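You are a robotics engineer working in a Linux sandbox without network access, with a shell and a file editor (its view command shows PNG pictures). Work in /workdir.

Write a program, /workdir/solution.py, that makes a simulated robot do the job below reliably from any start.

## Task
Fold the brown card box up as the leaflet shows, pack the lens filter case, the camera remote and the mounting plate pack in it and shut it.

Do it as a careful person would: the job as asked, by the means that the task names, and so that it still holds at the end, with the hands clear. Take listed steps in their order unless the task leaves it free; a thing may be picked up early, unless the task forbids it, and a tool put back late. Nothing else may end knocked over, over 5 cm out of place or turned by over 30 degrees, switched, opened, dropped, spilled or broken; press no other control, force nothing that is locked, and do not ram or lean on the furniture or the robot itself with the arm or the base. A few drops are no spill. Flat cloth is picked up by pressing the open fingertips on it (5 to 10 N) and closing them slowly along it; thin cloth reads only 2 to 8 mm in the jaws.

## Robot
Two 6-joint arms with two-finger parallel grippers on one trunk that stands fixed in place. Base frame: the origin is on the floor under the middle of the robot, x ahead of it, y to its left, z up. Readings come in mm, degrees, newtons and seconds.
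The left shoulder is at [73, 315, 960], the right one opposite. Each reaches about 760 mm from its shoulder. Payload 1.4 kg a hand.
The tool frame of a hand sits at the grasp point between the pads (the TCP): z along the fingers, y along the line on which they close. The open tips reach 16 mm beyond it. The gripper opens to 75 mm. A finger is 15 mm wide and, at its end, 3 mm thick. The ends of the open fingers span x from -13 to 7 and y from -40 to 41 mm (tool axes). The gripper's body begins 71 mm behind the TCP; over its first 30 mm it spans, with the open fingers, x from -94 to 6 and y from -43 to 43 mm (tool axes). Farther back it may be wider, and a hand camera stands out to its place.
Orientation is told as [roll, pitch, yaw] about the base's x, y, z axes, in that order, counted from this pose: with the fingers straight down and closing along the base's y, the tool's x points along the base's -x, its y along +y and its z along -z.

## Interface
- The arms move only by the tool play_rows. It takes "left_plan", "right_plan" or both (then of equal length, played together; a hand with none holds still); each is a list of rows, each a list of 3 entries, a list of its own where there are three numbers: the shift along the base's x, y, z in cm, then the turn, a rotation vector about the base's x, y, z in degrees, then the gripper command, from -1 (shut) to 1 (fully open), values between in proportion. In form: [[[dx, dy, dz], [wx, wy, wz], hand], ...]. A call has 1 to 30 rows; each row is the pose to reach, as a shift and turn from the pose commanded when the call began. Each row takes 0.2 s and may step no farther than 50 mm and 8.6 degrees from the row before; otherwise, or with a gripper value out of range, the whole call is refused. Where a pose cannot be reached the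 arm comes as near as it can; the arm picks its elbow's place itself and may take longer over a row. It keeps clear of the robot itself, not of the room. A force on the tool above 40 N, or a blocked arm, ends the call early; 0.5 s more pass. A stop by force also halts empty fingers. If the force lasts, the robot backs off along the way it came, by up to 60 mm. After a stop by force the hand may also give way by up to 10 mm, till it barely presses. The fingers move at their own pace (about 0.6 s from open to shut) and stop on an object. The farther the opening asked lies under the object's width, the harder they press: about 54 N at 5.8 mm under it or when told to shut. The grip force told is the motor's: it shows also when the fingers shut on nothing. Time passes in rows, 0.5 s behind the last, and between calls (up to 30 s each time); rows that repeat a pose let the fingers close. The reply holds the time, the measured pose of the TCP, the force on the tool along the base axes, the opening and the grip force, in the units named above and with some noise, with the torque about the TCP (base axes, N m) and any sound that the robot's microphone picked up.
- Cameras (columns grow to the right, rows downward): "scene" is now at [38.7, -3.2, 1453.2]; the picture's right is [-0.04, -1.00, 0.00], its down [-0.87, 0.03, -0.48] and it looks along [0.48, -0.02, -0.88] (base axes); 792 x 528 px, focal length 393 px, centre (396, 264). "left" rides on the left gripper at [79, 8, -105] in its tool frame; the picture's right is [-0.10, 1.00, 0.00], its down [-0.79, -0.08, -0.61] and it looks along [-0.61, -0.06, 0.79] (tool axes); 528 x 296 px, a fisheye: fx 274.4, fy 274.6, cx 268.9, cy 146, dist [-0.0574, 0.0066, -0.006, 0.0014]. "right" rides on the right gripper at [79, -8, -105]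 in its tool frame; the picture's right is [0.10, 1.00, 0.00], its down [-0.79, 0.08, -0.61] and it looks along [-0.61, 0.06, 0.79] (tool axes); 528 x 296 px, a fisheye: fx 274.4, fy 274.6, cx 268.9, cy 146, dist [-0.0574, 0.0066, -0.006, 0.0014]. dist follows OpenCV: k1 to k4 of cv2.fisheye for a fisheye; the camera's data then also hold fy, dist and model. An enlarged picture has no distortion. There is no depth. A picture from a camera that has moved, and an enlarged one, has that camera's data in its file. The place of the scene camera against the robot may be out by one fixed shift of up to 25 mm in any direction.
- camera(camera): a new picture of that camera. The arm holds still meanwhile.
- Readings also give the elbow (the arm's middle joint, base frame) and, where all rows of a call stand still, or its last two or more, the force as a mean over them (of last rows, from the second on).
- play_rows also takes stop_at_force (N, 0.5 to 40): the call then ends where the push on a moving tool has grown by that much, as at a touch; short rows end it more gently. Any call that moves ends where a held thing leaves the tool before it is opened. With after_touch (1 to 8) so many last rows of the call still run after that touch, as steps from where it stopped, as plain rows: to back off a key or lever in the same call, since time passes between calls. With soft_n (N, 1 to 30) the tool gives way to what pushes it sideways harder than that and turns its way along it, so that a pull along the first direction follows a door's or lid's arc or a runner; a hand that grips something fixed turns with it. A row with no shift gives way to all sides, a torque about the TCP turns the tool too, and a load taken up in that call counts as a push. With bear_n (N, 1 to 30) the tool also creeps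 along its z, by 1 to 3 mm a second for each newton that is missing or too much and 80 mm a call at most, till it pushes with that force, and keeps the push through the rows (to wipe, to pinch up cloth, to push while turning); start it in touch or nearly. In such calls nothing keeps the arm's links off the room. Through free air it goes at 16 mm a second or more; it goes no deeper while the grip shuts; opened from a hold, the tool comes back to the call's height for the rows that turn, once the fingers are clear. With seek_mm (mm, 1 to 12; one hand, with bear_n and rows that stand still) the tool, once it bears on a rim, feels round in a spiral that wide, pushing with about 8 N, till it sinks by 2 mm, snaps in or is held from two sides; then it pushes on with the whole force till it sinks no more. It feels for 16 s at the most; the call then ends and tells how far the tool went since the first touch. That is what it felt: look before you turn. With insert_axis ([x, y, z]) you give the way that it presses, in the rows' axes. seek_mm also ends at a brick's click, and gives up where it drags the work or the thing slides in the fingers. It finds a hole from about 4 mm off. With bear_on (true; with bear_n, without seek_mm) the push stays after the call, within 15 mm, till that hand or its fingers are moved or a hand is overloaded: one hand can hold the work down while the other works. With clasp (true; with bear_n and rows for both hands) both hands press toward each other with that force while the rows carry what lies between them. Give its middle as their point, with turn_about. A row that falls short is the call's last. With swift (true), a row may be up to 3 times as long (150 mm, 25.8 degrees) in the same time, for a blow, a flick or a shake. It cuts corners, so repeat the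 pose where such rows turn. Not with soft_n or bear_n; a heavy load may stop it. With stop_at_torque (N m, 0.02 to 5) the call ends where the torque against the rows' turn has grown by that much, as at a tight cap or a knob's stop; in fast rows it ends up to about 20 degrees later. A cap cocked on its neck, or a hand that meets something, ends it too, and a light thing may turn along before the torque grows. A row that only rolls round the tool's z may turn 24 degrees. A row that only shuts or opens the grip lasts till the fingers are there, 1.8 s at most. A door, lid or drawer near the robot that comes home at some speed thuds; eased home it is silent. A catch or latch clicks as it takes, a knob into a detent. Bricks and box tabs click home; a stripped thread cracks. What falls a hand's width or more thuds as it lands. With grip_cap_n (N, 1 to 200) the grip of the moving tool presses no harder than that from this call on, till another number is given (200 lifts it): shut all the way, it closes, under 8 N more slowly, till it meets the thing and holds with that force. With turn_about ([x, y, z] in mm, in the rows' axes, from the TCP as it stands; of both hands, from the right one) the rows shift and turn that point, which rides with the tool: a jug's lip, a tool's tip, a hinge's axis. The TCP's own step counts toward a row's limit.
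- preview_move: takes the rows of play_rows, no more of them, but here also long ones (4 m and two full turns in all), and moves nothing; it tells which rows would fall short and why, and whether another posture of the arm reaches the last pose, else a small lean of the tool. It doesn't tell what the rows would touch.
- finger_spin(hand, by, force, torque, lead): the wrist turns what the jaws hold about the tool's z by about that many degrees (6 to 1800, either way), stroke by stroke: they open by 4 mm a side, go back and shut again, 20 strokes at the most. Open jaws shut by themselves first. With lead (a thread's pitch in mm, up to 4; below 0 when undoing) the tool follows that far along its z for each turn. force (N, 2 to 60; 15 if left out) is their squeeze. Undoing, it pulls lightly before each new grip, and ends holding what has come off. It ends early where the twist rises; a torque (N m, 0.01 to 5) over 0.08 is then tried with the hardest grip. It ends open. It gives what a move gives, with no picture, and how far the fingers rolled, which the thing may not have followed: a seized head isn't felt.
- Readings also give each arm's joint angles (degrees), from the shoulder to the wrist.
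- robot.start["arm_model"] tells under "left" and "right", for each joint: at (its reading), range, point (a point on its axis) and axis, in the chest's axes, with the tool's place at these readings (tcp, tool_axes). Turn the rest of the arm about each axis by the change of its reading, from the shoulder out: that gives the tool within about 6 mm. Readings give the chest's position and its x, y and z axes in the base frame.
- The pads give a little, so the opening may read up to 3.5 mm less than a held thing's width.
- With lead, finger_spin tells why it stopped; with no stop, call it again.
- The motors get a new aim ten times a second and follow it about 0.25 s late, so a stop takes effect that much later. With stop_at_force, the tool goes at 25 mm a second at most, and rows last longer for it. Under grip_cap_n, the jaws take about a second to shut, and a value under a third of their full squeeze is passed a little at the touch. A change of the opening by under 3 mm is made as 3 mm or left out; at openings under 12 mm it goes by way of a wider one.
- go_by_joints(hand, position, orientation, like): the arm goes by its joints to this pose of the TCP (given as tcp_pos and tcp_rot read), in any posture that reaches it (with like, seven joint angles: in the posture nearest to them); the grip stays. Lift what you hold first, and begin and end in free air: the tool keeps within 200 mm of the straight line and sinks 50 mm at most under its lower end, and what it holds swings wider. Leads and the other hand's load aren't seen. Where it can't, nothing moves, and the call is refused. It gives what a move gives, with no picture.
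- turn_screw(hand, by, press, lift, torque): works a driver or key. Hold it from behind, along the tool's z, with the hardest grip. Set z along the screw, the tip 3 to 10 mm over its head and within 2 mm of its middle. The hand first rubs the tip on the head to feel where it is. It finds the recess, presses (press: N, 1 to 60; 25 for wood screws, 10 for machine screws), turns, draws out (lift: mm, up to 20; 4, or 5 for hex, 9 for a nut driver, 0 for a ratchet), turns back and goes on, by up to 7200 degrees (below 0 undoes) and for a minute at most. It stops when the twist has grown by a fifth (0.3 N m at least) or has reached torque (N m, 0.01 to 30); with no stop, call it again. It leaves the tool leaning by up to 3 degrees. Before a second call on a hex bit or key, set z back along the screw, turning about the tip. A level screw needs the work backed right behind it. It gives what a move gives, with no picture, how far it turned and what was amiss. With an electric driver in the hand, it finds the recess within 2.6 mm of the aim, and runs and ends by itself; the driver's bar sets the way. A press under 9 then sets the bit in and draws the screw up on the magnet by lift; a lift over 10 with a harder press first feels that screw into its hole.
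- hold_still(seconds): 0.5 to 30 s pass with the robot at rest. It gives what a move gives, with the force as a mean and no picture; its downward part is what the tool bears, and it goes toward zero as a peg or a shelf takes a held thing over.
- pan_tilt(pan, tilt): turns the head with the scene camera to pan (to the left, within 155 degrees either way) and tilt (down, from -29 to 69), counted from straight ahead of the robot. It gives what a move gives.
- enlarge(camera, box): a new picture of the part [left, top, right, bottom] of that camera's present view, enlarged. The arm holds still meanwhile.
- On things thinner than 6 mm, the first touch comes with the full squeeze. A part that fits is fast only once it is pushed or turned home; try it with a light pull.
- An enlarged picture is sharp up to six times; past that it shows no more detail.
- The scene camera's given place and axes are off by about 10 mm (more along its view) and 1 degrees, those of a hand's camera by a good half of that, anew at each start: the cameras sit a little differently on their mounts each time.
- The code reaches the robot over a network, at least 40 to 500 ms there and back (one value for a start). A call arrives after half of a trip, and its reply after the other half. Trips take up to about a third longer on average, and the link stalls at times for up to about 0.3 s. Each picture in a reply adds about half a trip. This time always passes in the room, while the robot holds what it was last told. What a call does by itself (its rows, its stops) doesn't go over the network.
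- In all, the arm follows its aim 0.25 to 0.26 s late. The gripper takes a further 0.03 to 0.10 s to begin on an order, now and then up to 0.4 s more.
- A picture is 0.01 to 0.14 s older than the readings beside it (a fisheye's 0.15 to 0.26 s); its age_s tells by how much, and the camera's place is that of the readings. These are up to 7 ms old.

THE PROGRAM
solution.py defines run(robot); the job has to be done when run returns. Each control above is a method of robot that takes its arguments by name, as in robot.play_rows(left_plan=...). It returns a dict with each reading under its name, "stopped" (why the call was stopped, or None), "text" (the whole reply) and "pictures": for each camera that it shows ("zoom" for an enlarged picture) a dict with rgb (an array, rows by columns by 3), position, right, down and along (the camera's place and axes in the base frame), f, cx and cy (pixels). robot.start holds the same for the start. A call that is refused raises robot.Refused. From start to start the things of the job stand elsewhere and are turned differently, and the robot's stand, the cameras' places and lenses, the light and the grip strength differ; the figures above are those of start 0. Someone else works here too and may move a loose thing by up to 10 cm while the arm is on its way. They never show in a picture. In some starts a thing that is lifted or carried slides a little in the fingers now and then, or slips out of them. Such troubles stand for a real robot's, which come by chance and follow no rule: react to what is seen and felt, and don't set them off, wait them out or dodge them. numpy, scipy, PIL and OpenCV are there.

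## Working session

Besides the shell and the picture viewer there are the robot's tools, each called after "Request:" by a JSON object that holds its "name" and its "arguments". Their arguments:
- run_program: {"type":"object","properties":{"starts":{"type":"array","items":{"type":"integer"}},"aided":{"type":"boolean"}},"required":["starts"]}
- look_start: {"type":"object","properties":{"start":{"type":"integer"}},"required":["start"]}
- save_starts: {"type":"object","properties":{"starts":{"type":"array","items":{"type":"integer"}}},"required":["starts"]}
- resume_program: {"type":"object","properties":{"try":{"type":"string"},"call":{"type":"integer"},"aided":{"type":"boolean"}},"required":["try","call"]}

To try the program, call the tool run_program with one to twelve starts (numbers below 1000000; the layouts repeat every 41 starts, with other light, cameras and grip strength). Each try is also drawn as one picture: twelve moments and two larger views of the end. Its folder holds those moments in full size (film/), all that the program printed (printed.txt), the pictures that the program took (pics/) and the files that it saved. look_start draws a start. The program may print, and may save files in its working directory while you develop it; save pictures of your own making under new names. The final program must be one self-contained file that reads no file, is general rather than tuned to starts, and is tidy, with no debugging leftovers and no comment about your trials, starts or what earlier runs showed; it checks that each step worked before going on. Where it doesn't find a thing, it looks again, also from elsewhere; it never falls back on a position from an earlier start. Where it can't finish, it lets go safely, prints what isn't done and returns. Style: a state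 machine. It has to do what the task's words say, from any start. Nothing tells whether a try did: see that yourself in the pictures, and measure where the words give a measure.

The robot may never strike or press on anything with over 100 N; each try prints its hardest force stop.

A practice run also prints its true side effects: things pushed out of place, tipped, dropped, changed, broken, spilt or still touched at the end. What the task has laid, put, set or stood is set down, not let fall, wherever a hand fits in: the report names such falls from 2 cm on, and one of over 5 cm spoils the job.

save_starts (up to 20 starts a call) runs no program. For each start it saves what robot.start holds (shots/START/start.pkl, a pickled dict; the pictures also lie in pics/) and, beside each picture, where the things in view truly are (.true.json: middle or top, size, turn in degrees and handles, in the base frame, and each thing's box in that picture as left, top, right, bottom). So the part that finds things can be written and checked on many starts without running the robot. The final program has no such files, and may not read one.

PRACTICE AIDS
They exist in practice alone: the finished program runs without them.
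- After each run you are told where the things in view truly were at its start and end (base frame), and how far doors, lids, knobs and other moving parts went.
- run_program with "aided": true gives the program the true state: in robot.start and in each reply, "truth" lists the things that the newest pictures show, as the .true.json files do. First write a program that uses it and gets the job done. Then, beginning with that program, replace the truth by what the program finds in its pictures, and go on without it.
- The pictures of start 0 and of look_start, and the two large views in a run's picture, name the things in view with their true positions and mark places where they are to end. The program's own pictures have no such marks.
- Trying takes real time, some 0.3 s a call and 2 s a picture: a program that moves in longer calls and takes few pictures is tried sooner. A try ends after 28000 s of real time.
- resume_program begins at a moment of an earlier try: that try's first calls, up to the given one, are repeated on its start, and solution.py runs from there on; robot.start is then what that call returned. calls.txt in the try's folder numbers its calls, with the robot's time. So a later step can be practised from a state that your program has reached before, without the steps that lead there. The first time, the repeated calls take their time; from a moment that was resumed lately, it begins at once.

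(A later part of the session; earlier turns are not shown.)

Request:
{"name": "run_program", "arguments": {"starts": [3,10,13,14,18,26,28,32,37,38], "aided": true}}

```text
start 3: the program ran to its end; ended at 1161 s after 816 calls; force stops 3, the hardest at 40 N; side effects: none; picture: runs/080_start3/film.png
truly, at the start (base frame, mm): brown card box middle [505.0, -41.0, 741.0], turned 163.0 degrees; lens filter case middle [337.0, 188.0, 748.0], turned 79.0 degrees; brown card box inside top [504.0, -43.0, 743.0], turned 163.0 degrees; camera remote middle [696.0, 305.0, 748.0], turned -19.0 degrees; mounting plate pack middle [542.0, -445.0, 748.0], turned 100.0 degrees; brown card box right front ear middle [423.0, 106.0, 741.0], turned to -0.0 degrees (shut 90.0, open 0.0); brown card box right side middle [389.0, -6.0, 741.0], turned to -0.0 degrees (shut 90.0, open 0.0); brown card box right back ear middle [355.0, -119.0, 741.0], turned to 0.0 degrees (shut 90.0, open 0.0); brown card box right lid wing middle [330.0, -241.0, 741.0], turned to 0.0 degrees (shut 90.0, open 0.0); brown card box lid middle [437.0, -268.0, 741.0], turned to 0.0 degrees (shut 90.0, open 0.0); brown card box back wall middle [470.0, -157.0, 741.0], turned to -0.0 degrees (shut 90.0, open 0.0); brown card box front wall middle [540.0, 75.0, 741.0], turned to -0.0 degrees (shut 90.0, open 0.0); brown card box wall top middle [549.0, 107.0, 741.0], turned to -0.0 degrees (shut 90.0, open 0.0); brown card box inner wall middle [558.0, 138.0, 741.0], turned to -0.0 degrees (shut 90.0, open 0.0); brown card box lid flap middle [405.0, -375.0, 741.0], turned to 0.0 degrees (shut 90.0, open 0.0); brown card box left lid wing middle [541.0, -304.0, 741.0], turned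 to 0.0 degrees (shut 90.0, open 0.0)
truly, at the end (base frame, mm): brown card box middle [413.0, 150.0, 741.0], turned -179.0 degrees; lens filter case middle [453.0, 129.0, 751.0], turned -1.0 degrees; brown card box inside top [413.0, 149.0, 743.0], turned -179.0 degrees; camera remote middle [708.0, 305.0, 748.0], turned -15.0 degrees; mounting plate pack middle [542.0, -445.0, 748.0], turned 100.0 degrees; brown card box right front ear middle [349.0, 238.0, 771.0], turned to 89.6 degrees (shut 90.0, open 0.0); brown card box wall top middle [412.0, 239.0, 801.0], turned to 79.7 degrees (shut 90.0, open 0.0); brown card box front wall middle [412.0, 242.0, 771.0], turned to 89.6 degrees (shut 90.0, open 0.0); brown card box inner wall middle [412.0, 235.0, 773.0], turned to 99.5 degrees (shut 90.0, open 0.0); brown card box lid flap middle [417.0, -99.0, 916.0], turned to 80.4 degrees (shut 90.0, open 0.0); brown card box right side middle [321.0, 149.0, 771.0], turned to 89.4 degrees (shut 90.0, open 0.0)
truly, parts that move: brown card box right front ear turns from 90 (shut) to 0 (open) degrees: -0 at the start, -0.9 to 150.4 on the way, 89.6 at the end; brown card box right side turns from 90 (shut) to 0 (open) degrees: -0 at the start, -0 to 135 on the way, 89.4 at the end; brown card box right back ear turns from 90 (shut) to 0 (open) degrees: 0 at the start, -0.9 to 147.6 on the way, 86.3 at the end; brown card box right lid wing turns from 90 (shut) to 0 (open) degrees: 0 at the start, 0 to 157.1 on the way, 92.6 at the end; brown card box lid turns from 90 (shut) to 0 (open) degrees: 0 at the start, -1.2 to 28.7 on the way, 10.1 at the end; brown card box back wall turns from 90 (shut) to 0 (open) degrees: -0 at the start, -0.7 to 34.3 on the way,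 34.3 at the end; brown card box front wall turns from 90 (shut) to 0 (open) degrees: -0 at the start, -0.3 to 90.6 on the way, 89.6 at the end; brown card box wall top turns from 90 (shut) to 0 (open) degrees: -0 at the start, -0.7 to 80.6 on the way, 79.7 at the end
Stopped: a thing does not get into the box. Not done: pack the things; shut the box.

start 10: the program ran to its end; ended at 1401 s after 812 calls; force stops 5, the hardest at 50 N; side effects: none; picture: runs/080_start10/film.png
truly, at the start (base frame, mm): brown card box middle [500.0, 165.0, 741.0], turned 149.0 degrees; lens filter case middle [383.0, 430.0, 748.0], turned 66.0 degrees; brown card box inside top [500.0, 163.0, 743.0], turned 149.0 degrees; camera remote middle [727.0, 372.0, 748.0], turned -159.0 degrees; mounting plate pack middle [471.0, -377.0, 748.0], turned -74.0 degrees; brown card box right lid wing middle [283.0, 13.0, 741.0], turned to 0.0 degrees (shut 90.0, open 0.0); brown card box lid flap middle [323.0, -135.0, 741.0], turned to 0.0 degrees (shut 90.0, open 0.0); brown card box lid middle [379.0, -40.0, 741.0], turned to 0.0 degrees (shut 90.0, open 0.0); brown card box right side middle [396.0, 226.0, 741.0], turned to 0.0 degrees (shut 90.0, open 0.0); brown card box right front ear middle [456.0, 327.0, 741.0], turned to -0.0 degrees (shut 90.0, open 0.0); brown card box right back ear middle [336.0, 125.0, 741.0], turned to 0.0 degrees (shut 90.0, open 0.0); brown card box back wall middle [439.0, 60.0, 741.0], turned to -0.0 degrees (shut 90.0, open 0.0); brown card box left lid wing middle [472.0, -99.0, 741.0], turned to 0.0 degrees (shut 90.0, open 0.0); brown card box front wall middle [562.0, 269.0, 741.0], turned to -0.0 degrees (shut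 90.0, open 0.0); brown card box wall top middle [579.0, 297.0, 741.0], turned to -0.0 degrees (shut 90.0, open 0.0); brown card box left back ear middle [544.0, 2.0, 741.0], turned to 0.0 degrees (shut 90.0, open 0.0)
truly, at the end (base frame, mm): brown card box middle [439.0, 129.0, 741.0], turned 179.0 degrees; lens filter case middle [483.0, 106.0, 751.0], turned 89.0 degrees; brown card box inside top [439.0, 127.0, 743.0], turned 179.0 degrees; camera remote middle [727.0, 372.0, 748.0], turned -159.0 degrees; mounting plate pack middle [390.0, -405.0, 748.0], turned -109.0 degrees; brown card box right front ear middle [379.0, 219.0, 771.0], turned to 89.6 degrees (shut 90.0, open 0.0); brown card box wall top middle [441.0, 217.0, 801.0], turned to 82.4 degrees (shut 90.0, open 0.0); brown card box front wall middle [441.0, 220.0, 771.0], turned to 89.6 degrees (shut 90.0, open 0.0); brown card box inner wall middle [441.0, 213.0, 772.0], turned to 96.9 degrees (shut 90.0, open 0.0); brown card box lid flap middle [433.0, -120.0, 917.0], turned to 80.3 degrees (shut 90.0, open 0.0); brown card box right side middle [347.0, 131.0, 771.0], turned to 89.2 degrees (shut 90.0, open 0.0)
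truly, parts that move: brown card box right lid wing turns from 90 (shut) to 0 (open) degrees: 0 at the start, 0 to 156.6 on the way, 92.7 at the end; brown card box lid flap turns from 90 (shut) to 0 (open) degrees: 0 at the start, 0 to 137.1 on the way, 80.3 at the end; brown card box lid turns from 90 (shut) to 0 (open) degrees: 0 at the start, -1.2 to 28.1 on the way, 10 at the end; brown card box right side turns from 90 (shut) to 0 (open) degrees: 0 at the start, 0 to 134.9 on the way, 89.2 at the end; brown card box right front ear turns from 90 (shut) to 0 (open) degrees: -0 at the start, -0.8 to 150 on the way, 89.6 at the end; brown card box right back ear turns from 90 (shut) to 0 (open) degrees: 0 at the start, -0.9 to 145.7 on the way, 85.5 at the end; brown card box back wall turns from 90 (shut) to 0 (open) degrees: -0 at the start, -1.5 to 34.6 on the way, 34.6 at the end; brown card box left lid wing turns from 90 (shut) to 0 (open) degrees: 0 at the start, 0 to 154.3 on the way, 91.5 at the end
Stopped: a thing does not get into the box. Not done: pack the things; shut the box.

start 13: the program ran to its end; ended at 752 s after 596 calls; force stops 1, the hardest at 40 N; side effects: none; picture: runs/080_start13/film.png
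truly, at the start (base frame, mm): brown card box middle [382.0, 173.0, 741.0], turned 178.0 degrees; lens filter case middle [218.0, 406.0, 748.0], turned -92.0 degrees; brown card box inside top [381.0, 171.0, 743.0], turned 178.0 degrees; camera remote middle [297.0, 495.0, 748.0], turned -2.0 degrees; mounting plate pack middle [384.0, -406.0, 748.0], turned 107.0 degrees; brown card box right back ear middle [257.0, 59.0, 741.0], turned to 0.0 degrees (shut 90.0, open 0.0); brown card box right lid wing middle [263.0, -64.0, 741.0], turned to 0.0 degrees (shut 90.0, open 0.0); brown card box back wall middle [377.0, 51.0, 741.0], turned to -0.0 degrees (shut 90.0, open 0.0); brown card box lid middle [373.0, -64.0, 741.0], turned to 0.0 degrees (shut 90.0, open 0.0); brown card box right side middle [260.0, 177.0, 741.0], turned to -0.0 degrees (shut 90.0, open 0.0); brown card box inner wall middle [388.0, 359.0, 741.0], turned to -0.0 degrees (shut 90.0, open 0.0); brown card box right front ear middle [265.0, 294.0, 741.0], turned to -0.0 degrees (shut 90.0, open 0.0); brown card box wall top middle [387.0, 327.0, 741.0], turned to -0.0 degrees (shut 90.0, open 0.0); brown card box front wall middle [386.0, 294.0, 741.0], turned to -0.0 degrees (shut 90.0, open 0.0); brown card box lid flap middle [369.0, -176.0, 741.0], turned to 0.0 degrees (shut 90.0, open 0.0); brown card box left back ear middle [498.0, 51.0, 741.0], turned to 0.0 degrees (shut 90.0, open 0.0)
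truly, at the end (base frame, mm): brown card box middle [372.0, 134.0, 741.0], turned -170.0 degrees; lens filter case middle [218.0, 406.0, 748.0], turned -92.0 degrees; brown card box inside top [372.0, 133.0, 743.0], turned -170.0 degrees; camera remote middle [297.0, 495.0, 748.0], turned -2.0 degrees; mounting plate pack middle [384.0, -406.0, 748.0], turned 107.0 degrees; brown card box inner wall middle [339.0, 318.0, 742.0], turned to -0.0 degrees (shut 90.0, open 0.0); brown card box right front ear middle [256.0, 233.0, 770.0], turned to -1.1 degrees (shut 90.0, open 0.0); brown card box wall top middle [345.0, 286.0, 742.0], turned to 0.0 degrees (shut 90.0, open 0.0); brown card box front wall middle [351.0, 254.0, 742.0], turned to 0.3 degrees (shut 90.0, open 0.0); brown card box left front ear middle [448.0, 267.0, 770.0], turned to -0.7 degrees (shut 90.0, open 0.0); brown card box lid flap middle [434.0, -209.0, 742.0], turned to 0.2 degrees (shut 90.0, open 0.0); brown card box right side middle [277.0, 117.0, 771.0], turned to 79.4 degrees (shut 90.0, open 0.0); brown card box right lid wing middle [306.0, -122.0, 742.0], turned to 0.2 degrees (shut 90.0, open 0.0)
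truly, parts that move: brown card box right back ear turns from 90 (shut) to 0 (open) degrees: 0 at the start, -4.3 to 0.1 on the way, -1 at the end; brown card box right lid wing turns from 90 (shut) to 0 (open) degrees: 0 at the start, 0 to 0.2 on the way, 0.2 at the end; brown card box back wall turns from 90 (shut) to 0 (open) degrees: -0 at the start, -0.7 to 0.8 on the way, -0 at the end; brown card box lid turns from 90 (shut) to 0 (open) degrees: 0 at the start, 0 to 0.1 on the way, -0 at the end; brown card box right side turns from 90 (shut) to 0 (open) degrees: -0 at the start, -0 to 137.5 on the way, 79.4 at the end; brown card box inner wall turns from 90 (shut) to 0 (open) degrees: -0 at the start, -0.1 to -0 on the way, -0 at the end; brown card box right front ear turns from 90 (shut) to 0 (open) degrees: -0 at the start, -4.2 to 0.3 on the way, -1.1 at the end; brown card box wall top turns from 90 (shut) to 0 (open) degrees: -0 at the start, -0 to 0.2 on the way, 0 at the end
Stopped: the near panel does not stay up. Not done: fold the sides up; turn the ears in; roll the front wall in; fold the lid's wings and flap; raise the back wall; pack the things; shut the box.

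start 14: the program ran to its end; ended at 453 s after 323 calls; force stops 0; side effects: none; picture: runs/080_start14/film.png
truly, at the start (base frame, mm): brown card box middle [355.0, 134.0, 741.0], turned -170.0 degrees; lens filter case middle [676.0, 185.0, 748.0], turned 150.0 degrees; brown card box inside top [356.0, 132.0, 743.0], turned -170.0 degrees; camera remote middle [378.0, 469.0, 748.0], turned -31.0 degrees; mounting plate pack middle [622.0, -454.0, 748.0], turned -9.0 degrees; brown card box right back ear middle [257.0, -4.0, 741.0], turned to 0.0 degrees (shut 90.0, open 0.0); brown card box front wall middle [334.0, 253.0, 741.0], turned to -0.0 degrees (shut 90.0, open 0.0); brown card box right lid wing middle [290.0, -123.0, 741.0], turned to 0.0 degrees (shut 90.0, open 0.0); brown card box wall top middle [328.0, 285.0, 741.0], turned to -0.0 degrees (shut 90.0, open 0.0); brown card box back wall middle [377.0, 14.0, 741.0], turned to -0.0 degrees (shut 90.0, open 0.0); brown card box inner wall middle [322.0, 317.0, 741.0], turned to -0.0 degrees (shut 90.0, open 0.0); brown card box right front ear middle [215.0, 228.0, 741.0], turned to -0.0 degrees (shut 90.0, open 0.0); brown card box lid middle [397.0, -100.0, 741.0], turned to 0.0 degrees (shut 90.0, open 0.0); brown card box left front ear middle [453.0, 271.0, 741.0], turned to -0.0 degrees (shut 90.0, open 0.0); brown card box right side middle [236.0, 112.0, 741.0], turned to 0.0 degrees (shut 90.0, open 0.0); brown card box left side middle [474.0, 155.0, 741.0], turned to 0.0 degrees (shut 90.0, open 0.0)
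truly, at the end (base frame, mm): brown card box middle [394.0, 141.0, 741.0], turned -169.0 degrees; lens filter case middle [676.0, 185.0, 748.0], turned 150.0 degrees; brown card box inside top [395.0, 139.0, 743.0], turned -169.0 degrees; camera remote middle [378.0, 469.0, 748.0], turned -31.0 degrees; mounting plate pack middle [622.0, -454.0, 748.0], turned -9.0 degrees; brown card box inner wall middle [359.0, 324.0, 742.0], turned to -0.0 degrees (shut 90.0, open 0.0); brown card box right front ear middle [277.0, 238.0, 771.0], turned to -1.1 degrees (shut 90.0, open 0.0); brown card box wall top middle [365.0, 292.0, 742.0], turned to 0.1 degrees (shut 90.0, open 0.0); brown card box front wall middle [371.0, 260.0, 742.0], turned to 0.2 degrees (shut 90.0, open 0.0); brown card box left front ear middle [469.0, 275.0, 770.0], turned to -0.9 degrees (shut 90.0, open 0.0); brown card box lid flap middle [460.0, -202.0, 742.0], turned to 0.1 degrees (shut 90.0, open 0.0); brown card box right side middle [300.0, 123.0, 771.0], turned to 80.9 degrees (shut 90.0, open 0.0)
truly, parts that move: brown card box right back ear turns from 90 (shut) to 0 (open) degrees: 0 at the start, -4 to 0.2 on the way, -1.1 at the end; brown card box front wall turns from 90 (shut) to 0 (open) degrees: -0 at the start, -0 to 0.8 on the way, 0.2 at the end; brown card box right lid wing turns from 90 (shut) to 0 (open) degrees: 0 at the start, 0 to 0.1 on the way, 0.1 at the end; brown card box wall top turns from 90 (shut) to 0 (open) degrees: -0 at the start, -0 to 0.2 on the way, 0.1 at the end; brown card box back wall turns from 90 (shut) to 0 (open) degrees: -0 at the start, -0.6 to 0.7 on the way, -0 at the end; brown card box inner wall turns from 90 (shut) to 0 (open)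 degrees: -0 at the start, -0.1 to -0 on the way, -0 at the end; brown card box right front ear turns from 90 (shut) to 0 (open) degrees: -0 at the start, -3.9 to 1.4 on the way, -1.1 at the end; brown card box lid turns from 90 (shut) to 0 (open) degrees: 0 at the start, 0 to 0 on the way, -0 at the end
Stopped: the near panel does not stay up. Not done: fold the sides up; turn the ears in; roll the front wall in; fold the lid's wings and flap; raise the back wall; pack the things; shut the box.

start 18: the program ran to its end; ended at 1016 s after 749 calls; force stops 1, the hardest at 40 N; side effects: none; picture: runs/080_start18/film.png
truly, at the start (base frame, mm): brown card box middle [487.0, 263.0, 741.0], turned 147.0 degrees; lens filter case middle [418.0, 542.0, 748.0], turned 72.0 degrees; brown card box inside top [486.0, 261.0, 743.0], turned 147.0 degrees; camera remote middle [732.0, 446.0, 748.0], turned -5.0 degrees; mounting plate pack middle [562.0, -412.0, 748.0], turned -55.0 degrees; brown card box right back ear middle [321.0, 230.0, 741.0], turned to 0.0 degrees (shut 90.0, open 0.0); brown card box right side middle [385.0, 329.0, 741.0], turned to 0.0 degrees (shut 90.0, open 0.0); brown card box lid flap middle [297.0, -30.0, 741.0], turned to 0.0 degrees (shut 90.0, open 0.0); brown card box lid middle [358.0, 64.0, 741.0], turned to -0.0 degrees (shut 90.0, open 0.0); brown card box back wall middle [421.0, 161.0, 741.0], turned to -0.0 degrees (shut 90.0, open 0.0); brown card box right front ear middle [449.0, 427.0, 741.0], turned to -0.0 degrees (shut 90.0, open 0.0); brown card box right lid wing middle [263.0, 120.0, 741.0], turned to 0.0 degrees (shut 90.0, open 0.0); brown card box left lid wing middle [448.0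, 1.0, 741.0], turned to 0.0 degrees (shut 90.0, open 0.0); brown card box front wall middle [553.0, 365.0, 741.0], turned to -0.0 degrees (shut 90.0, open 0.0); brown card box wall top middle [571.0, 392.0, 741.0], turned to -0.0 degrees (shut 90.0, open 0.0); brown card box left back ear middle [524.0, 98.0, 741.0], turned to 0.0 degrees (shut 90.0, open 0.0)
truly, at the end (base frame, mm): brown card box middle [433.0, 134.0, 741.0], turned 180.0 degrees; lens filter case middle [472.0, 113.0, 751.0], turned 2.0 degrees; brown card box inside top [433.0, 132.0, 743.0], turned 180.0 degrees; camera remote middle [732.0, 446.0, 748.0], turned -5.0 degrees; mounting plate pack middle [562.0, -412.0, 748.0], turned -55.0 degrees; brown card box right front ear middle [370.0, 223.0, 772.0], turned to 89.6 degrees (shut 90.0, open 0.0); brown card box wall top middle [433.0, 223.0, 801.0], turned to 79.1 degrees (shut 90.0, open 0.0); brown card box front wall middle [433.0, 226.0, 771.0], turned to 89.6 degrees (shut 90.0, open 0.0); brown card box inner wall middle [433.0, 219.0, 773.0], turned to 100.1 degrees (shut 90.0, open 0.0); brown card box lid flap middle [432.0, -118.0, 915.0], turned to 79.8 degrees (shut 90.0, open 0.0); brown card box right side middle [341.0, 134.0, 771.0], turned to 88.9 degrees (shut 90.0, open 0.0)
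truly, parts that move: brown card box right back ear turns from 90 (shut) to 0 (open) degrees: 0 at the start, -1.6 to 145.7 on the way, 85.2 at the end; brown card box right side turns from 90 (shut) to 0 (open) degrees: 0 at the start, 0 to 135.6 on the way, 88.9 at the end; brown card box lid flap turns from 90 (shut) to 0 (open) degrees: 0 at the start, 0 to 136.8 on the way, 79.8 at the end; brown card box lid turns from 90 (shut) to 0 (open) degrees: -0 at the start, -1.2 to 27.8 on the way, 9.7 at the end; brown card box back wall turns from 90 (shut) to 0 (open) degrees: -0 at the start, -0.8 to 33.9 on the way, 33.9 at the end; brown card box right front ear turns from 90 (shut) to 0 (open) degrees: -0 at the start, -1.6 to 149.8 on the way, 89.6 at the end; brown card box right lid wing turns from 90 (shut) to 0 (open) degrees: 0 at the start, 0 to 163.6 on the way, 97 at the end; brown card box left lid wing turns from 90 (shut) to 0 (open) degrees: 0 at the start, 0 to 155 on the way, 91.7 at the end
Stopped: a thing does not get into the box. Not done: pack the things; shut the box.

start 26: the program ran to its end; ended at 525 s after 317 calls; force stops 0; side effects: none; picture: runs/080_start26/film.png
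truly, at the start (base frame, mm): brown card box middle [365.0, 184.0, 741.0], turned -164.0 degrees; lens filter case middle [243.0, 448.0, 748.0], turned -118.0 degrees; brown card box inside top [366.0, 183.0, 743.0], turned -164.0 degrees; camera remote middle [365.0, 482.0, 748.0], turned -29.0 degrees; mounting plate pack middle [226.0, -187.0, 748.0], turned 41.0 degrees; brown card box right back ear middle [282.0, 37.0, 741.0], turned to 0.0 degrees (shut 90.0, open 0.0); brown card box inner wall middle [313.0, 363.0, 741.0], turned to -0.0 degrees (shut 90.0, open 0.0); brown card box wall top middle [322.0, 332.0, 741.0], turned to -0.0 degrees (shut 90.0, open 0.0); brown card box front wall middle [331.0, 301.0, 741.0], turned to -0.0 degrees (shut 90.0, open 0.0); brown card box right lid wing middle [327.0, -78.0, 741.0], turned to 0.0 degrees (shut 90.0, open 0.0); brown card box right side middle [249.0, 150.0, 741.0], turned to -0.0 degrees (shut 90.0, open 0.0); brown card box back wall middle [399.0, 68.0, 741.0], turned to -0.0 degrees (shut 90.0, open 0.0); brown card box left front ear middle [448.0, 331.0, 741.0], turned to -0.0 degrees (shut 90.0, open 0.0); brown card box lid middle [432.0, -44.0, 741.0], turned to 0.0 degrees (shut 90.0, open 0.0); brown card box right front ear middle [216.0, 263.0, 741.0], turned to -0.0 degrees (shut 90.0, open 0.0); brown card box left side middle [481.0, 218.0, 741.0], turned to 0.0 degrees (shut 90.0, open 0.0)
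truly, at the end (base frame, mm): brown card box middle [382.0, 127.0, 742.0], turned -170.0 degrees; lens filter case middle [243.0, 448.0, 748.0], turned -118.0 degrees; brown card box inside top [383.0, 125.0, 743.0], turned -170.0 degrees; camera remote middle [365.0, 482.0, 748.0], turned -29.0 degrees; mounting plate pack middle [226.0, -187.0, 748.0], turned 41.0 degrees; brown card box inner wall middle [351.0, 311.0, 743.0], turned to -0.0 degrees (shut 90.0, open 0.0); brown card box right front ear middle [268.0, 227.0, 771.0], turned to -1.1 degrees (shut 90.0, open 0.0); brown card box wall top middle [356.0, 279.0, 742.0], turned to 0.0 degrees (shut 90.0, open 0.0); brown card box front wall middle [362.0, 247.0, 742.0], turned to 0.7 degrees (shut 90.0, open 0.0); brown card box left front ear middle [459.0, 259.0, 770.0], turned to -1.0 degrees (shut 90.0, open 0.0); brown card box lid flap middle [441.0, -217.0, 742.0], turned to 0.2 degrees (shut 90.0, open 0.0); brown card box right side middle [288.0, 111.0, 771.0], turned to 81.7 degrees (shut 90.0, open 0.0); brown card box right lid wing middle [314.0, -129.0, 742.0], turned to 0.2 degrees (shut 90.0, open 0.0)
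truly, parts that move: brown card box right back ear turns from 90 (shut) to 0 (open) degrees: 0 at the start, -4.8 to 0.4 on the way, -1 at the end; brown card box inner wall turns from 90 (shut) to 0 (open) degrees: -0 at the start, -0 to -0 on the way, -0 at the end; brown card box wall top turns from 90 (shut) to 0 (open) degrees: -0 at the start, -0 to 0.2 on the way, 0 at the end; brown card box front wall turns from 90 (shut) to 0 (open) degrees: -0 at the start, -0 to 0.7 on the way, 0.7 at the end; brown card box right lid wing turns from 90 (shut) to 0 (open) degrees: 0 at the start, 0 to 0.2 on the way, 0.2 at the end; brown card box right side turns from 90 (shut) to 0 (open) degrees: -0 at the start, -0 to 137.7 on the way, 81.7 at the end; brown card box back wall turns from 90 (shut) to 0 (open) degrees: -0 at the start, -0.9 to 0.6 on the way, -0.2 at the end; brown card box left front ear turns from 90 (shut) to 0 (open) degrees: -0 at the start, -4.6 to 0.1 on the way, -1 at the end
Stopped: the near panel does not stay up. Not done: fold the sides up; turn the ears in; roll the front wall in; fold the lid's wings and flap; raise the back wall; pack the things; shut the box.

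start 28: the program ran to its end; ended at 1002 s after 690 calls; force stops 1, the hardest at 40 N; side effects: none; picture: runs/080_start28/film.png
truly, at the start (base frame, mm): brown card box middle [390.0, 158.0, 741.0], turned 166.0 degrees; lens filter case middle [423.0, 426.0, 748.0], turned -108.0 degrees; brown card box inside top [390.0, 156.0, 743.0], turned 166.0 degrees; camera remote middle [536.0, 550.0, 748.0], turned -92.0 degrees; mounting plate pack middle [437.0, -303.0, 748.0], turned 173.0 degrees; brown card box wall top middle [427.0, 307.0, 741.0], turned to -0.0 degrees (shut 90.0, open 0.0); brown card box inner wall middle [434.0, 339.0, 741.0], turned to -0.0 degrees (shut 90.0, open 0.0); brown card box right front ear middle [301.0, 301.0, 741.0], turned to -0.0 degrees (shut 90.0, open 0.0); brown card box front wall middle [419.0, 275.0, 741.0], turned to -0.0 degrees (shut 90.0, open 0.0); brown card box right back ear middle [244.0, 72.0, 741.0], turned to 0.0 degrees (shut 90.0, open 0.0); brown card box right lid wing middle [225.0, -50.0, 741.0], turned to 0.0 degrees (shut 90.0, open 0.0); brown card box back wall middle [361.0, 40.0, 741.0], turned to -0.0 degrees (shut 90.0, open 0.0); brown card box lid middle [333.0, -73.0, 741.0], turned to -0.0 degrees (shut 90.0, open 0.0); brown card box right side middle [272.0, 187.0, 741.0], turned to -0.0 degrees (shut 90.0, open 0.0); brown card box left front ear middle [536.0, 243.0, 741.0], turned to -0.0 degrees (shut 90.0, open 0.0); brown card box lid flap middle [307.0, -181.0, 741.0], turned to 0.0 degrees (shut 90.0, open 0.0)
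truly, at the end (base frame, mm): brown card box middle [420.0, 137.0, 741.0], turned 179.0 degrees; lens filter case middle [463.0, 115.0, 751.0], turned -93.0 degrees; brown card box wall top middle [422.0, 226.0, 801.0], turned to 79.9 degrees (shut 90.0, open 0.0); brown card box front wall middle [422.0, 229.0, 771.0], turned to 89.6 degrees (shut 90.0, open 0.0); brown card box inner wall middle [422.0, 222.0, 773.0], turned to 99.3 degrees (shut 90.0, open 0.0); brown card box lid flap middle [422.0, 218.0, 777.0], turned to 88.2 degrees (shut 90.0, open 0.0); brown card box right side middle [329.0, 139.0, 771.0], turned to 89.5 degrees (shut 90.0, open 0.0); brown card box right lid wing middle [334.0, 136.0, 778.0], turned to 92.2 degrees (shut 90.0, open 0.0); brown card box lid middle [420.0, 130.0, 801.0], turned to 91.6 degrees (shut 90.0, open 0.0)
truly, parts that move: brown card box wall top turns from 90 (shut) to 0 (open) degrees: -0 at the start, -0 to 81.9 on the way, 79.9 at the end; brown card box inner wall turns from 90 (shut) to 0 (open) degrees: -0 at the start, -0.4 to 123.5 on the way, 99.3 at the end; brown card box right front ear turns from 90 (shut) to 0 (open) degrees: -0 at the start, -1.8 to 150.1 on the way, 89.6 at the end; brown card box front wall turns from 90 (shut) to 0 (open) degrees: -0 at the start, -0.3 to 90.6 on the way, 89.6 at the end; brown card box right back ear turns from 90 (shut) to 0 (open) degrees: 0 at the start, -1.9 to 146 on the way, 89.5 at the end; brown card box right lid wing turns from 90 (shut) to 0 (open) degrees: 0 at the start, 0 to 156.7 on the way, 92.2 at the end; brown card box back wall turns from 90 (shut) to 0 (open) degrees: -0 at the start, -0.7 to 90.4 on the way, 87.8 at the end; brown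 card box lid turns from 90 (shut) to 0 (open) degrees: -0 at the start, -1.2 to 91.9 on the way, 91.6 at the end
The box is folded, packed and shut.

start 32: the program ran to its end; ended at 1113 s after 707 calls; force stops 2, the hardest at 40 N; side effects: none; picture: runs/080_start32/film.png
truly, at the start (base frame, mm): brown card box middle [508.0, -26.0, 741.0], turned 167.0 degrees; lens filter case middle [457.0, 309.0, 748.0], turned -16.0 degrees; brown card box inside top [508.0, -28.0, 743.0], turned 167.0 degrees; camera remote middle [567.0, 280.0, 748.0], turned 141.0 degrees; mounting plate pack middle [611.0, -524.0, 748.0], turned 71.0 degrees; brown card box right back ear middle [364.0, -115.0, 741.0], turned to 0.0 degrees (shut 90.0, open 0.0); brown card box right front ear middle [416.0, 115.0, 741.0], turned to -0.0 degrees (shut 90.0, open 0.0); brown card box right lid wing middle [348.0, -237.0, 741.0], turned to 0.0 degrees (shut 90.0, open 0.0); brown card box right side middle [390.0, 0.0, 741.0], turned to -0.0 degrees (shut 90.0, open 0.0); brown card box back wall middle [482.0, -144.0, 741.0], turned to -0.0 degrees (shut 90.0, open 0.0); brown card box wall top middle [542.0, 124.0, 741.0], turned to -0.0 degrees (shut 90.0, open 0.0); brown card box inner wall middle [549.0, 156.0, 741.0], turned to -0.0 degrees (shut 90.0, open 0.0); brown card box front wall middle [535.0, 92.0, 741.0], turned to -0.0 degrees (shut 90.0, open 0.0); brown card box lid middle [457.0, -258.0, 741.0], turned to 0.0 degrees (shut 90.0, open 0.0); brown card box lid flap middle [432.0, -366.0, 741.0], turned to 0.0 degrees (shut 90.0, open 0.0); brown card box left back ear middle [601.0, -167.0, 741.0], turned to 0.0 degrees (shut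 90.0, open 0.0)
truly, at the end (base frame, mm): brown card box middle [449.0, 140.0, 741.0], turned 180.0 degrees; lens filter case middle [487.0, 117.0, 751.0], turned -92.0 degrees; brown card box wall top middle [450.0, 228.0, 801.0], turned to 78.3 degrees (shut 90.0, open 0.0); brown card box front wall middle [450.0, 232.0, 771.0], turned to 89.6 degrees (shut 90.0, open 0.0); brown card box inner wall middle [450.0, 225.0, 773.0], turned to 100.9 degrees (shut 90.0, open 0.0); brown card box lid flap middle [450.0, 220.0, 771.0], turned to 86.3 degrees (shut 90.0, open 0.0); brown card box right side middle [357.0, 141.0, 771.0], turned to 89.6 degrees (shut 90.0, open 0.0); brown card box right lid wing middle [363.0, 137.0, 775.0], turned to 92.8 degrees (shut 90.0, open 0.0); brown card box lid middle [449.0, 133.0, 798.0], turned to 93.7 degrees (shut 90.0, open 0.0)
truly, parts that move: brown card box right back ear turns from 90 (shut) to 0 (open) degrees: 0 at the start, -2.2 to 147.6 on the way, 89.5 at the end; brown card box right front ear turns from 90 (shut) to 0 (open) degrees: -0 at the start, -2.1 to 150 on the way, 89.6 at the end; brown card box right lid wing turns from 90 (shut) to 0 (open) degrees: 0 at the start, 0 to 157.4 on the way, 92.8 at the end; brown card box right side turns from 90 (shut) to 0 (open) degrees: -0 at the start, -0 to 136.1 on the way, 89.6 at the end; brown card box back wall turns from 90 (shut) to 0 (open) degrees: -0 at the start, -0.8 to 90.4 on the way, 88 at the end; brown card box wall top turns from 90 (shut) to 0 (open) degrees: -0 at the start, -2.4 to 80.9 on the way, 78.3 at the end; brown card box inner wall turns from 90 (shut) to 0 (open) degrees: -0 at the start, -0.4 to 125.2 on the way, 100.9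 at the end; brown card box front wall turns from 90 (shut) to 0 (open) degrees: -0 at the start, -0.2 to 92.4 on the way, 89.6 at the end
The box is folded, packed and shut.

start 37: the program ran to its end; ended at 989 s after 687 calls; force stops 1, the hardest at 40 N; side effects: none; picture: runs/080_start37/film.png
truly, at the start (base frame, mm): brown card box middle [441.0, 19.0, 741.0], turned 167.0 degrees; lens filter case middle [331.0, 250.0, 748.0], turned 68.0 degrees; brown card box inside top [440.0, 18.0, 743.0], turned 167.0 degrees; camera remote middle [413.0, 402.0, 748.0], turned -153.0 degrees; mounting plate pack middle [634.0, -414.0, 748.0], turned 86.0 degrees; brown card box right back ear middle [296.0, -67.0, 741.0], turned to 0.0 degrees (shut 90.0, open 0.0); brown card box right lid wing middle [277.0, -190.0, 741.0], turned to 0.0 degrees (shut 90.0, open 0.0); brown card box back wall middle [412.0, -99.0, 741.0], turned to -0.0 degrees (shut 90.0, open 0.0); brown card box lid middle [386.0, -211.0, 741.0], turned to 0.0 degrees (shut 90.0, open 0.0); brown card box right side middle [323.0, 47.0, 741.0], turned to -0.0 degrees (shut 90.0, open 0.0); brown card box right front ear middle [350.0, 162.0, 741.0], turned to -0.0 degrees (shut 90.0, open 0.0); brown card box lid flap middle [360.0, -320.0, 741.0], turned to 0.0 degrees (shut 90.0, open 0.0); brown card box left lid wing middle [492.0, -241.0, 741.0], turned to 0.0 degrees (shut 90.0, open 0.0); brown card box left back ear middle [531.0, -123.0, 741.0], turned to 0.0 degrees (shut 90.0, open 0.0); brown card box front wall middle [469.0, 137.0, 741.0], turned to -0.0 degrees (shut 90.0, open 0.0); brown card box wall top middle [476.0, 169.0, 741.0], turned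 to -0.0 degrees (shut 90.0, open 0.0)
truly, at the end (base frame, mm): brown card box middle [440.0, 127.0, 741.0], turned 178.0 degrees; lens filter case middle [479.0, 104.0, 751.0], turned -3.0 degrees; camera remote middle [418.0, 158.0, 751.0], turned -93.0 degrees; brown card box right front ear middle [382.0, 218.0, 771.0], turned to 89.6 degrees (shut 90.0, open 0.0); brown card box wall top middle [444.0, 216.0, 801.0], turned to 78.7 degrees (shut 90.0, open 0.0); brown card box front wall middle [444.0, 219.0, 771.0], turned to 89.6 degrees (shut 90.0, open 0.0); brown card box inner wall middle [444.0, 212.0, 773.0], turned to 100.5 degrees (shut 90.0, open 0.0); brown card box lid flap middle [444.0, 207.0, 777.0], turned to 88.1 degrees (shut 90.0, open 0.0); brown card box right side middle [349.0, 131.0, 771.0], turned to 89.5 degrees (shut 90.0, open 0.0); brown card box right lid wing middle [354.0, 127.0, 778.0], turned to 91.9 degrees (shut 90.0, open 0.0); brown card box lid middle [440.0, 120.0, 801.0], turned to 91.7 degrees (shut 90.0, open 0.0)
truly, parts that move: brown card box right back ear turns from 90 (shut) to 0 (open) degrees: 0 at the start, -1.3 to 149 on the way, 89.5 at the end; brown card box right lid wing turns from 90 (shut) to 0 (open) degrees: 0 at the start, 0 to 155.9 on the way, 91.9 at the end; brown card box back wall turns from 90 (shut) to 0 (open) degrees: -0 at the start, -1.1 to 90.4 on the way, 87.8 at the end; brown card box lid turns from 90 (shut) to 0 (open) degrees: 0 at the start, -1.2 to 91.9 on the way, 91.7 at the end; brown card box right side turns from 90 (shut) to 0 (open) degrees: -0 at the start, -0 to 135.3 on the way, 89.5 at the end; brown card box right front ear turns from 90 (shut) to 0 (open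) degrees: -0 at the start, -1.3 to 150.2 on the way, 89.6 at the end; brown card box lid flap turns from 90 (shut) to 0 (open) degrees: 0 at the start, 0 to 136.9 on the way, 88.1 at the end; brown card box left lid wing turns from 90 (shut) to 0 (open) degrees: 0 at the start, 0 to 155.6 on the way, 92 at the end
The box is folded, packed and shut.

start 38: the program ran to its end; ended at 319 s after 263 calls; force stops 0; side effects: none; picture: runs/080_start38/film.png
truly, at the start (base frame, mm): brown card box middle [532.0, 36.0, 741.0], turned -173.0 degrees; lens filter case middle [445.0, 319.0, 748.0], turned 93.0 degrees; brown card box inside top [533.0, 34.0, 743.0], turned -173.0 degrees; camera remote middle [541.0, 370.0, 748.0], turned 108.0 degrees; mounting plate pack middle [547.0, -438.0, 748.0], turned 13.0 degrees; brown card box right front ear middle [398.0, 138.0, 741.0], turned to -0.0 degrees (shut 90.0, open 0.0); brown card box right back ear middle [427.0, -96.0, 741.0], turned to 0.0 degrees (shut 90.0, open 0.0); brown card box right lid wing middle [453.0, -217.0, 741.0], turned to 0.0 degrees (shut 90.0, open 0.0); brown card box right side middle [412.0, 21.0, 741.0], turned to -0.0 degrees (shut 90.0, open 0.0); brown card box inner wall middle [509.0, 221.0, 741.0], turned to -0.0 degrees (shut 90.0, open 0.0); brown card box wall top middle [513.0, 189.0, 741.0], turned to -0.0 degrees (shut 90.0, open 0.0); brown card box front wall middle [517.0, 156.0, 741.0], turned to -0.0 degrees (shut 90.0, open 0.0); brown card box back wall middle [548.0, -84.0, 741.0], turned to -0.0 degrees (shut 90.0, open 0.0); brown card box lid middle [562.0, -199.0, 741.0], turned to 0.0 degrees (shut 90.0, open 0.0); brown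 card box left front ear middle [638.0, 168.0, 741.0], turned to -0.0 degrees (shut 90.0, open 0.0); brown card box lid flap middle [576.0, -310.0, 741.0], turned to 0.0 degrees (shut 90.0, open 0.0)
truly, at the end (base frame, mm): brown card box middle [420.0, 133.0, 742.0], turned -170.0 degrees; lens filter case middle [427.0, 447.0, 748.0], turned -159.0 degrees; brown card box inside top [421.0, 131.0, 743.0], turned -170.0 degrees; camera remote middle [533.0, 459.0, 748.0], turned 109.0 degrees; mounting plate pack middle [547.0, -438.0, 748.0], turned 13.0 degrees; brown card box inner wall middle [389.0, 317.0, 742.0], turned to 0.3 degrees (shut 90.0, open 0.0); brown card box right front ear middle [304.0, 232.0, 770.0], turned to -0.9 degrees (shut 90.0, open 0.0); brown card box wall top middle [394.0, 285.0, 742.0], turned to -0.3 degrees (shut 90.0, open 0.0); brown card box front wall middle [400.0, 253.0, 742.0], turned to 0.1 degrees (shut 90.0, open 0.0); brown card box left front ear middle [496.0, 265.0, 771.0], turned to -1.0 degrees (shut 90.0, open 0.0); brown card box right side middle [324.0, 116.0, 771.0], turned to 77.9 degrees (shut 90.0, open 0.0); brown card box lid flap middle [480.0, -210.0, 742.0], turned to 0.2 degrees (shut 90.0, open 0.0)
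truly, parts that move: brown card box right front ear turns from 90 (shut) to 0 (open) degrees: -0 at the start, -1 to -0 on the way, -0.9 at the end; brown card box right back ear turns from 90 (shut) to 0 (open) degrees: 0 at the start, -1 to 0 on the way, -1 at the end; brown card box right lid wing turns from 90 (shut) to 0 (open) degrees: 0 at the start, 0 to 0.2 on the way, 0.2 at the end; brown card box right side turns from 90 (shut) to 0 (open) degrees: -0 at the start, -0 to 135.1 on the way, 77.9 at the end; brown card box inner wall turns from 90 (shut) to 0 (open) degrees: -0 at the start, -0 to 0.3 on the way, 0.3 at the end; brown card box wall top turns from 90 (shut) to 0 (open) degrees: -0 at the start, -0.3 to 0.2 on the way, -0.3 at the end; brown card box front wall turns from 90 (shut) to 0 (open) degrees: -0 at the start, -0 to 0.3 on the way, 0.1 at the end; brown card box back wall turns from 90 (shut) to 0 (open) degrees: -0 at the start, -0.1 to 0.1 on the way, -0 at the end
Stopped: the box is not to be seen as expected. Not done: fold the sides up; turn the ears in; roll the front wall in; fold the lid's wings and flap; raise the back wall; pack the things; shut the box.
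```

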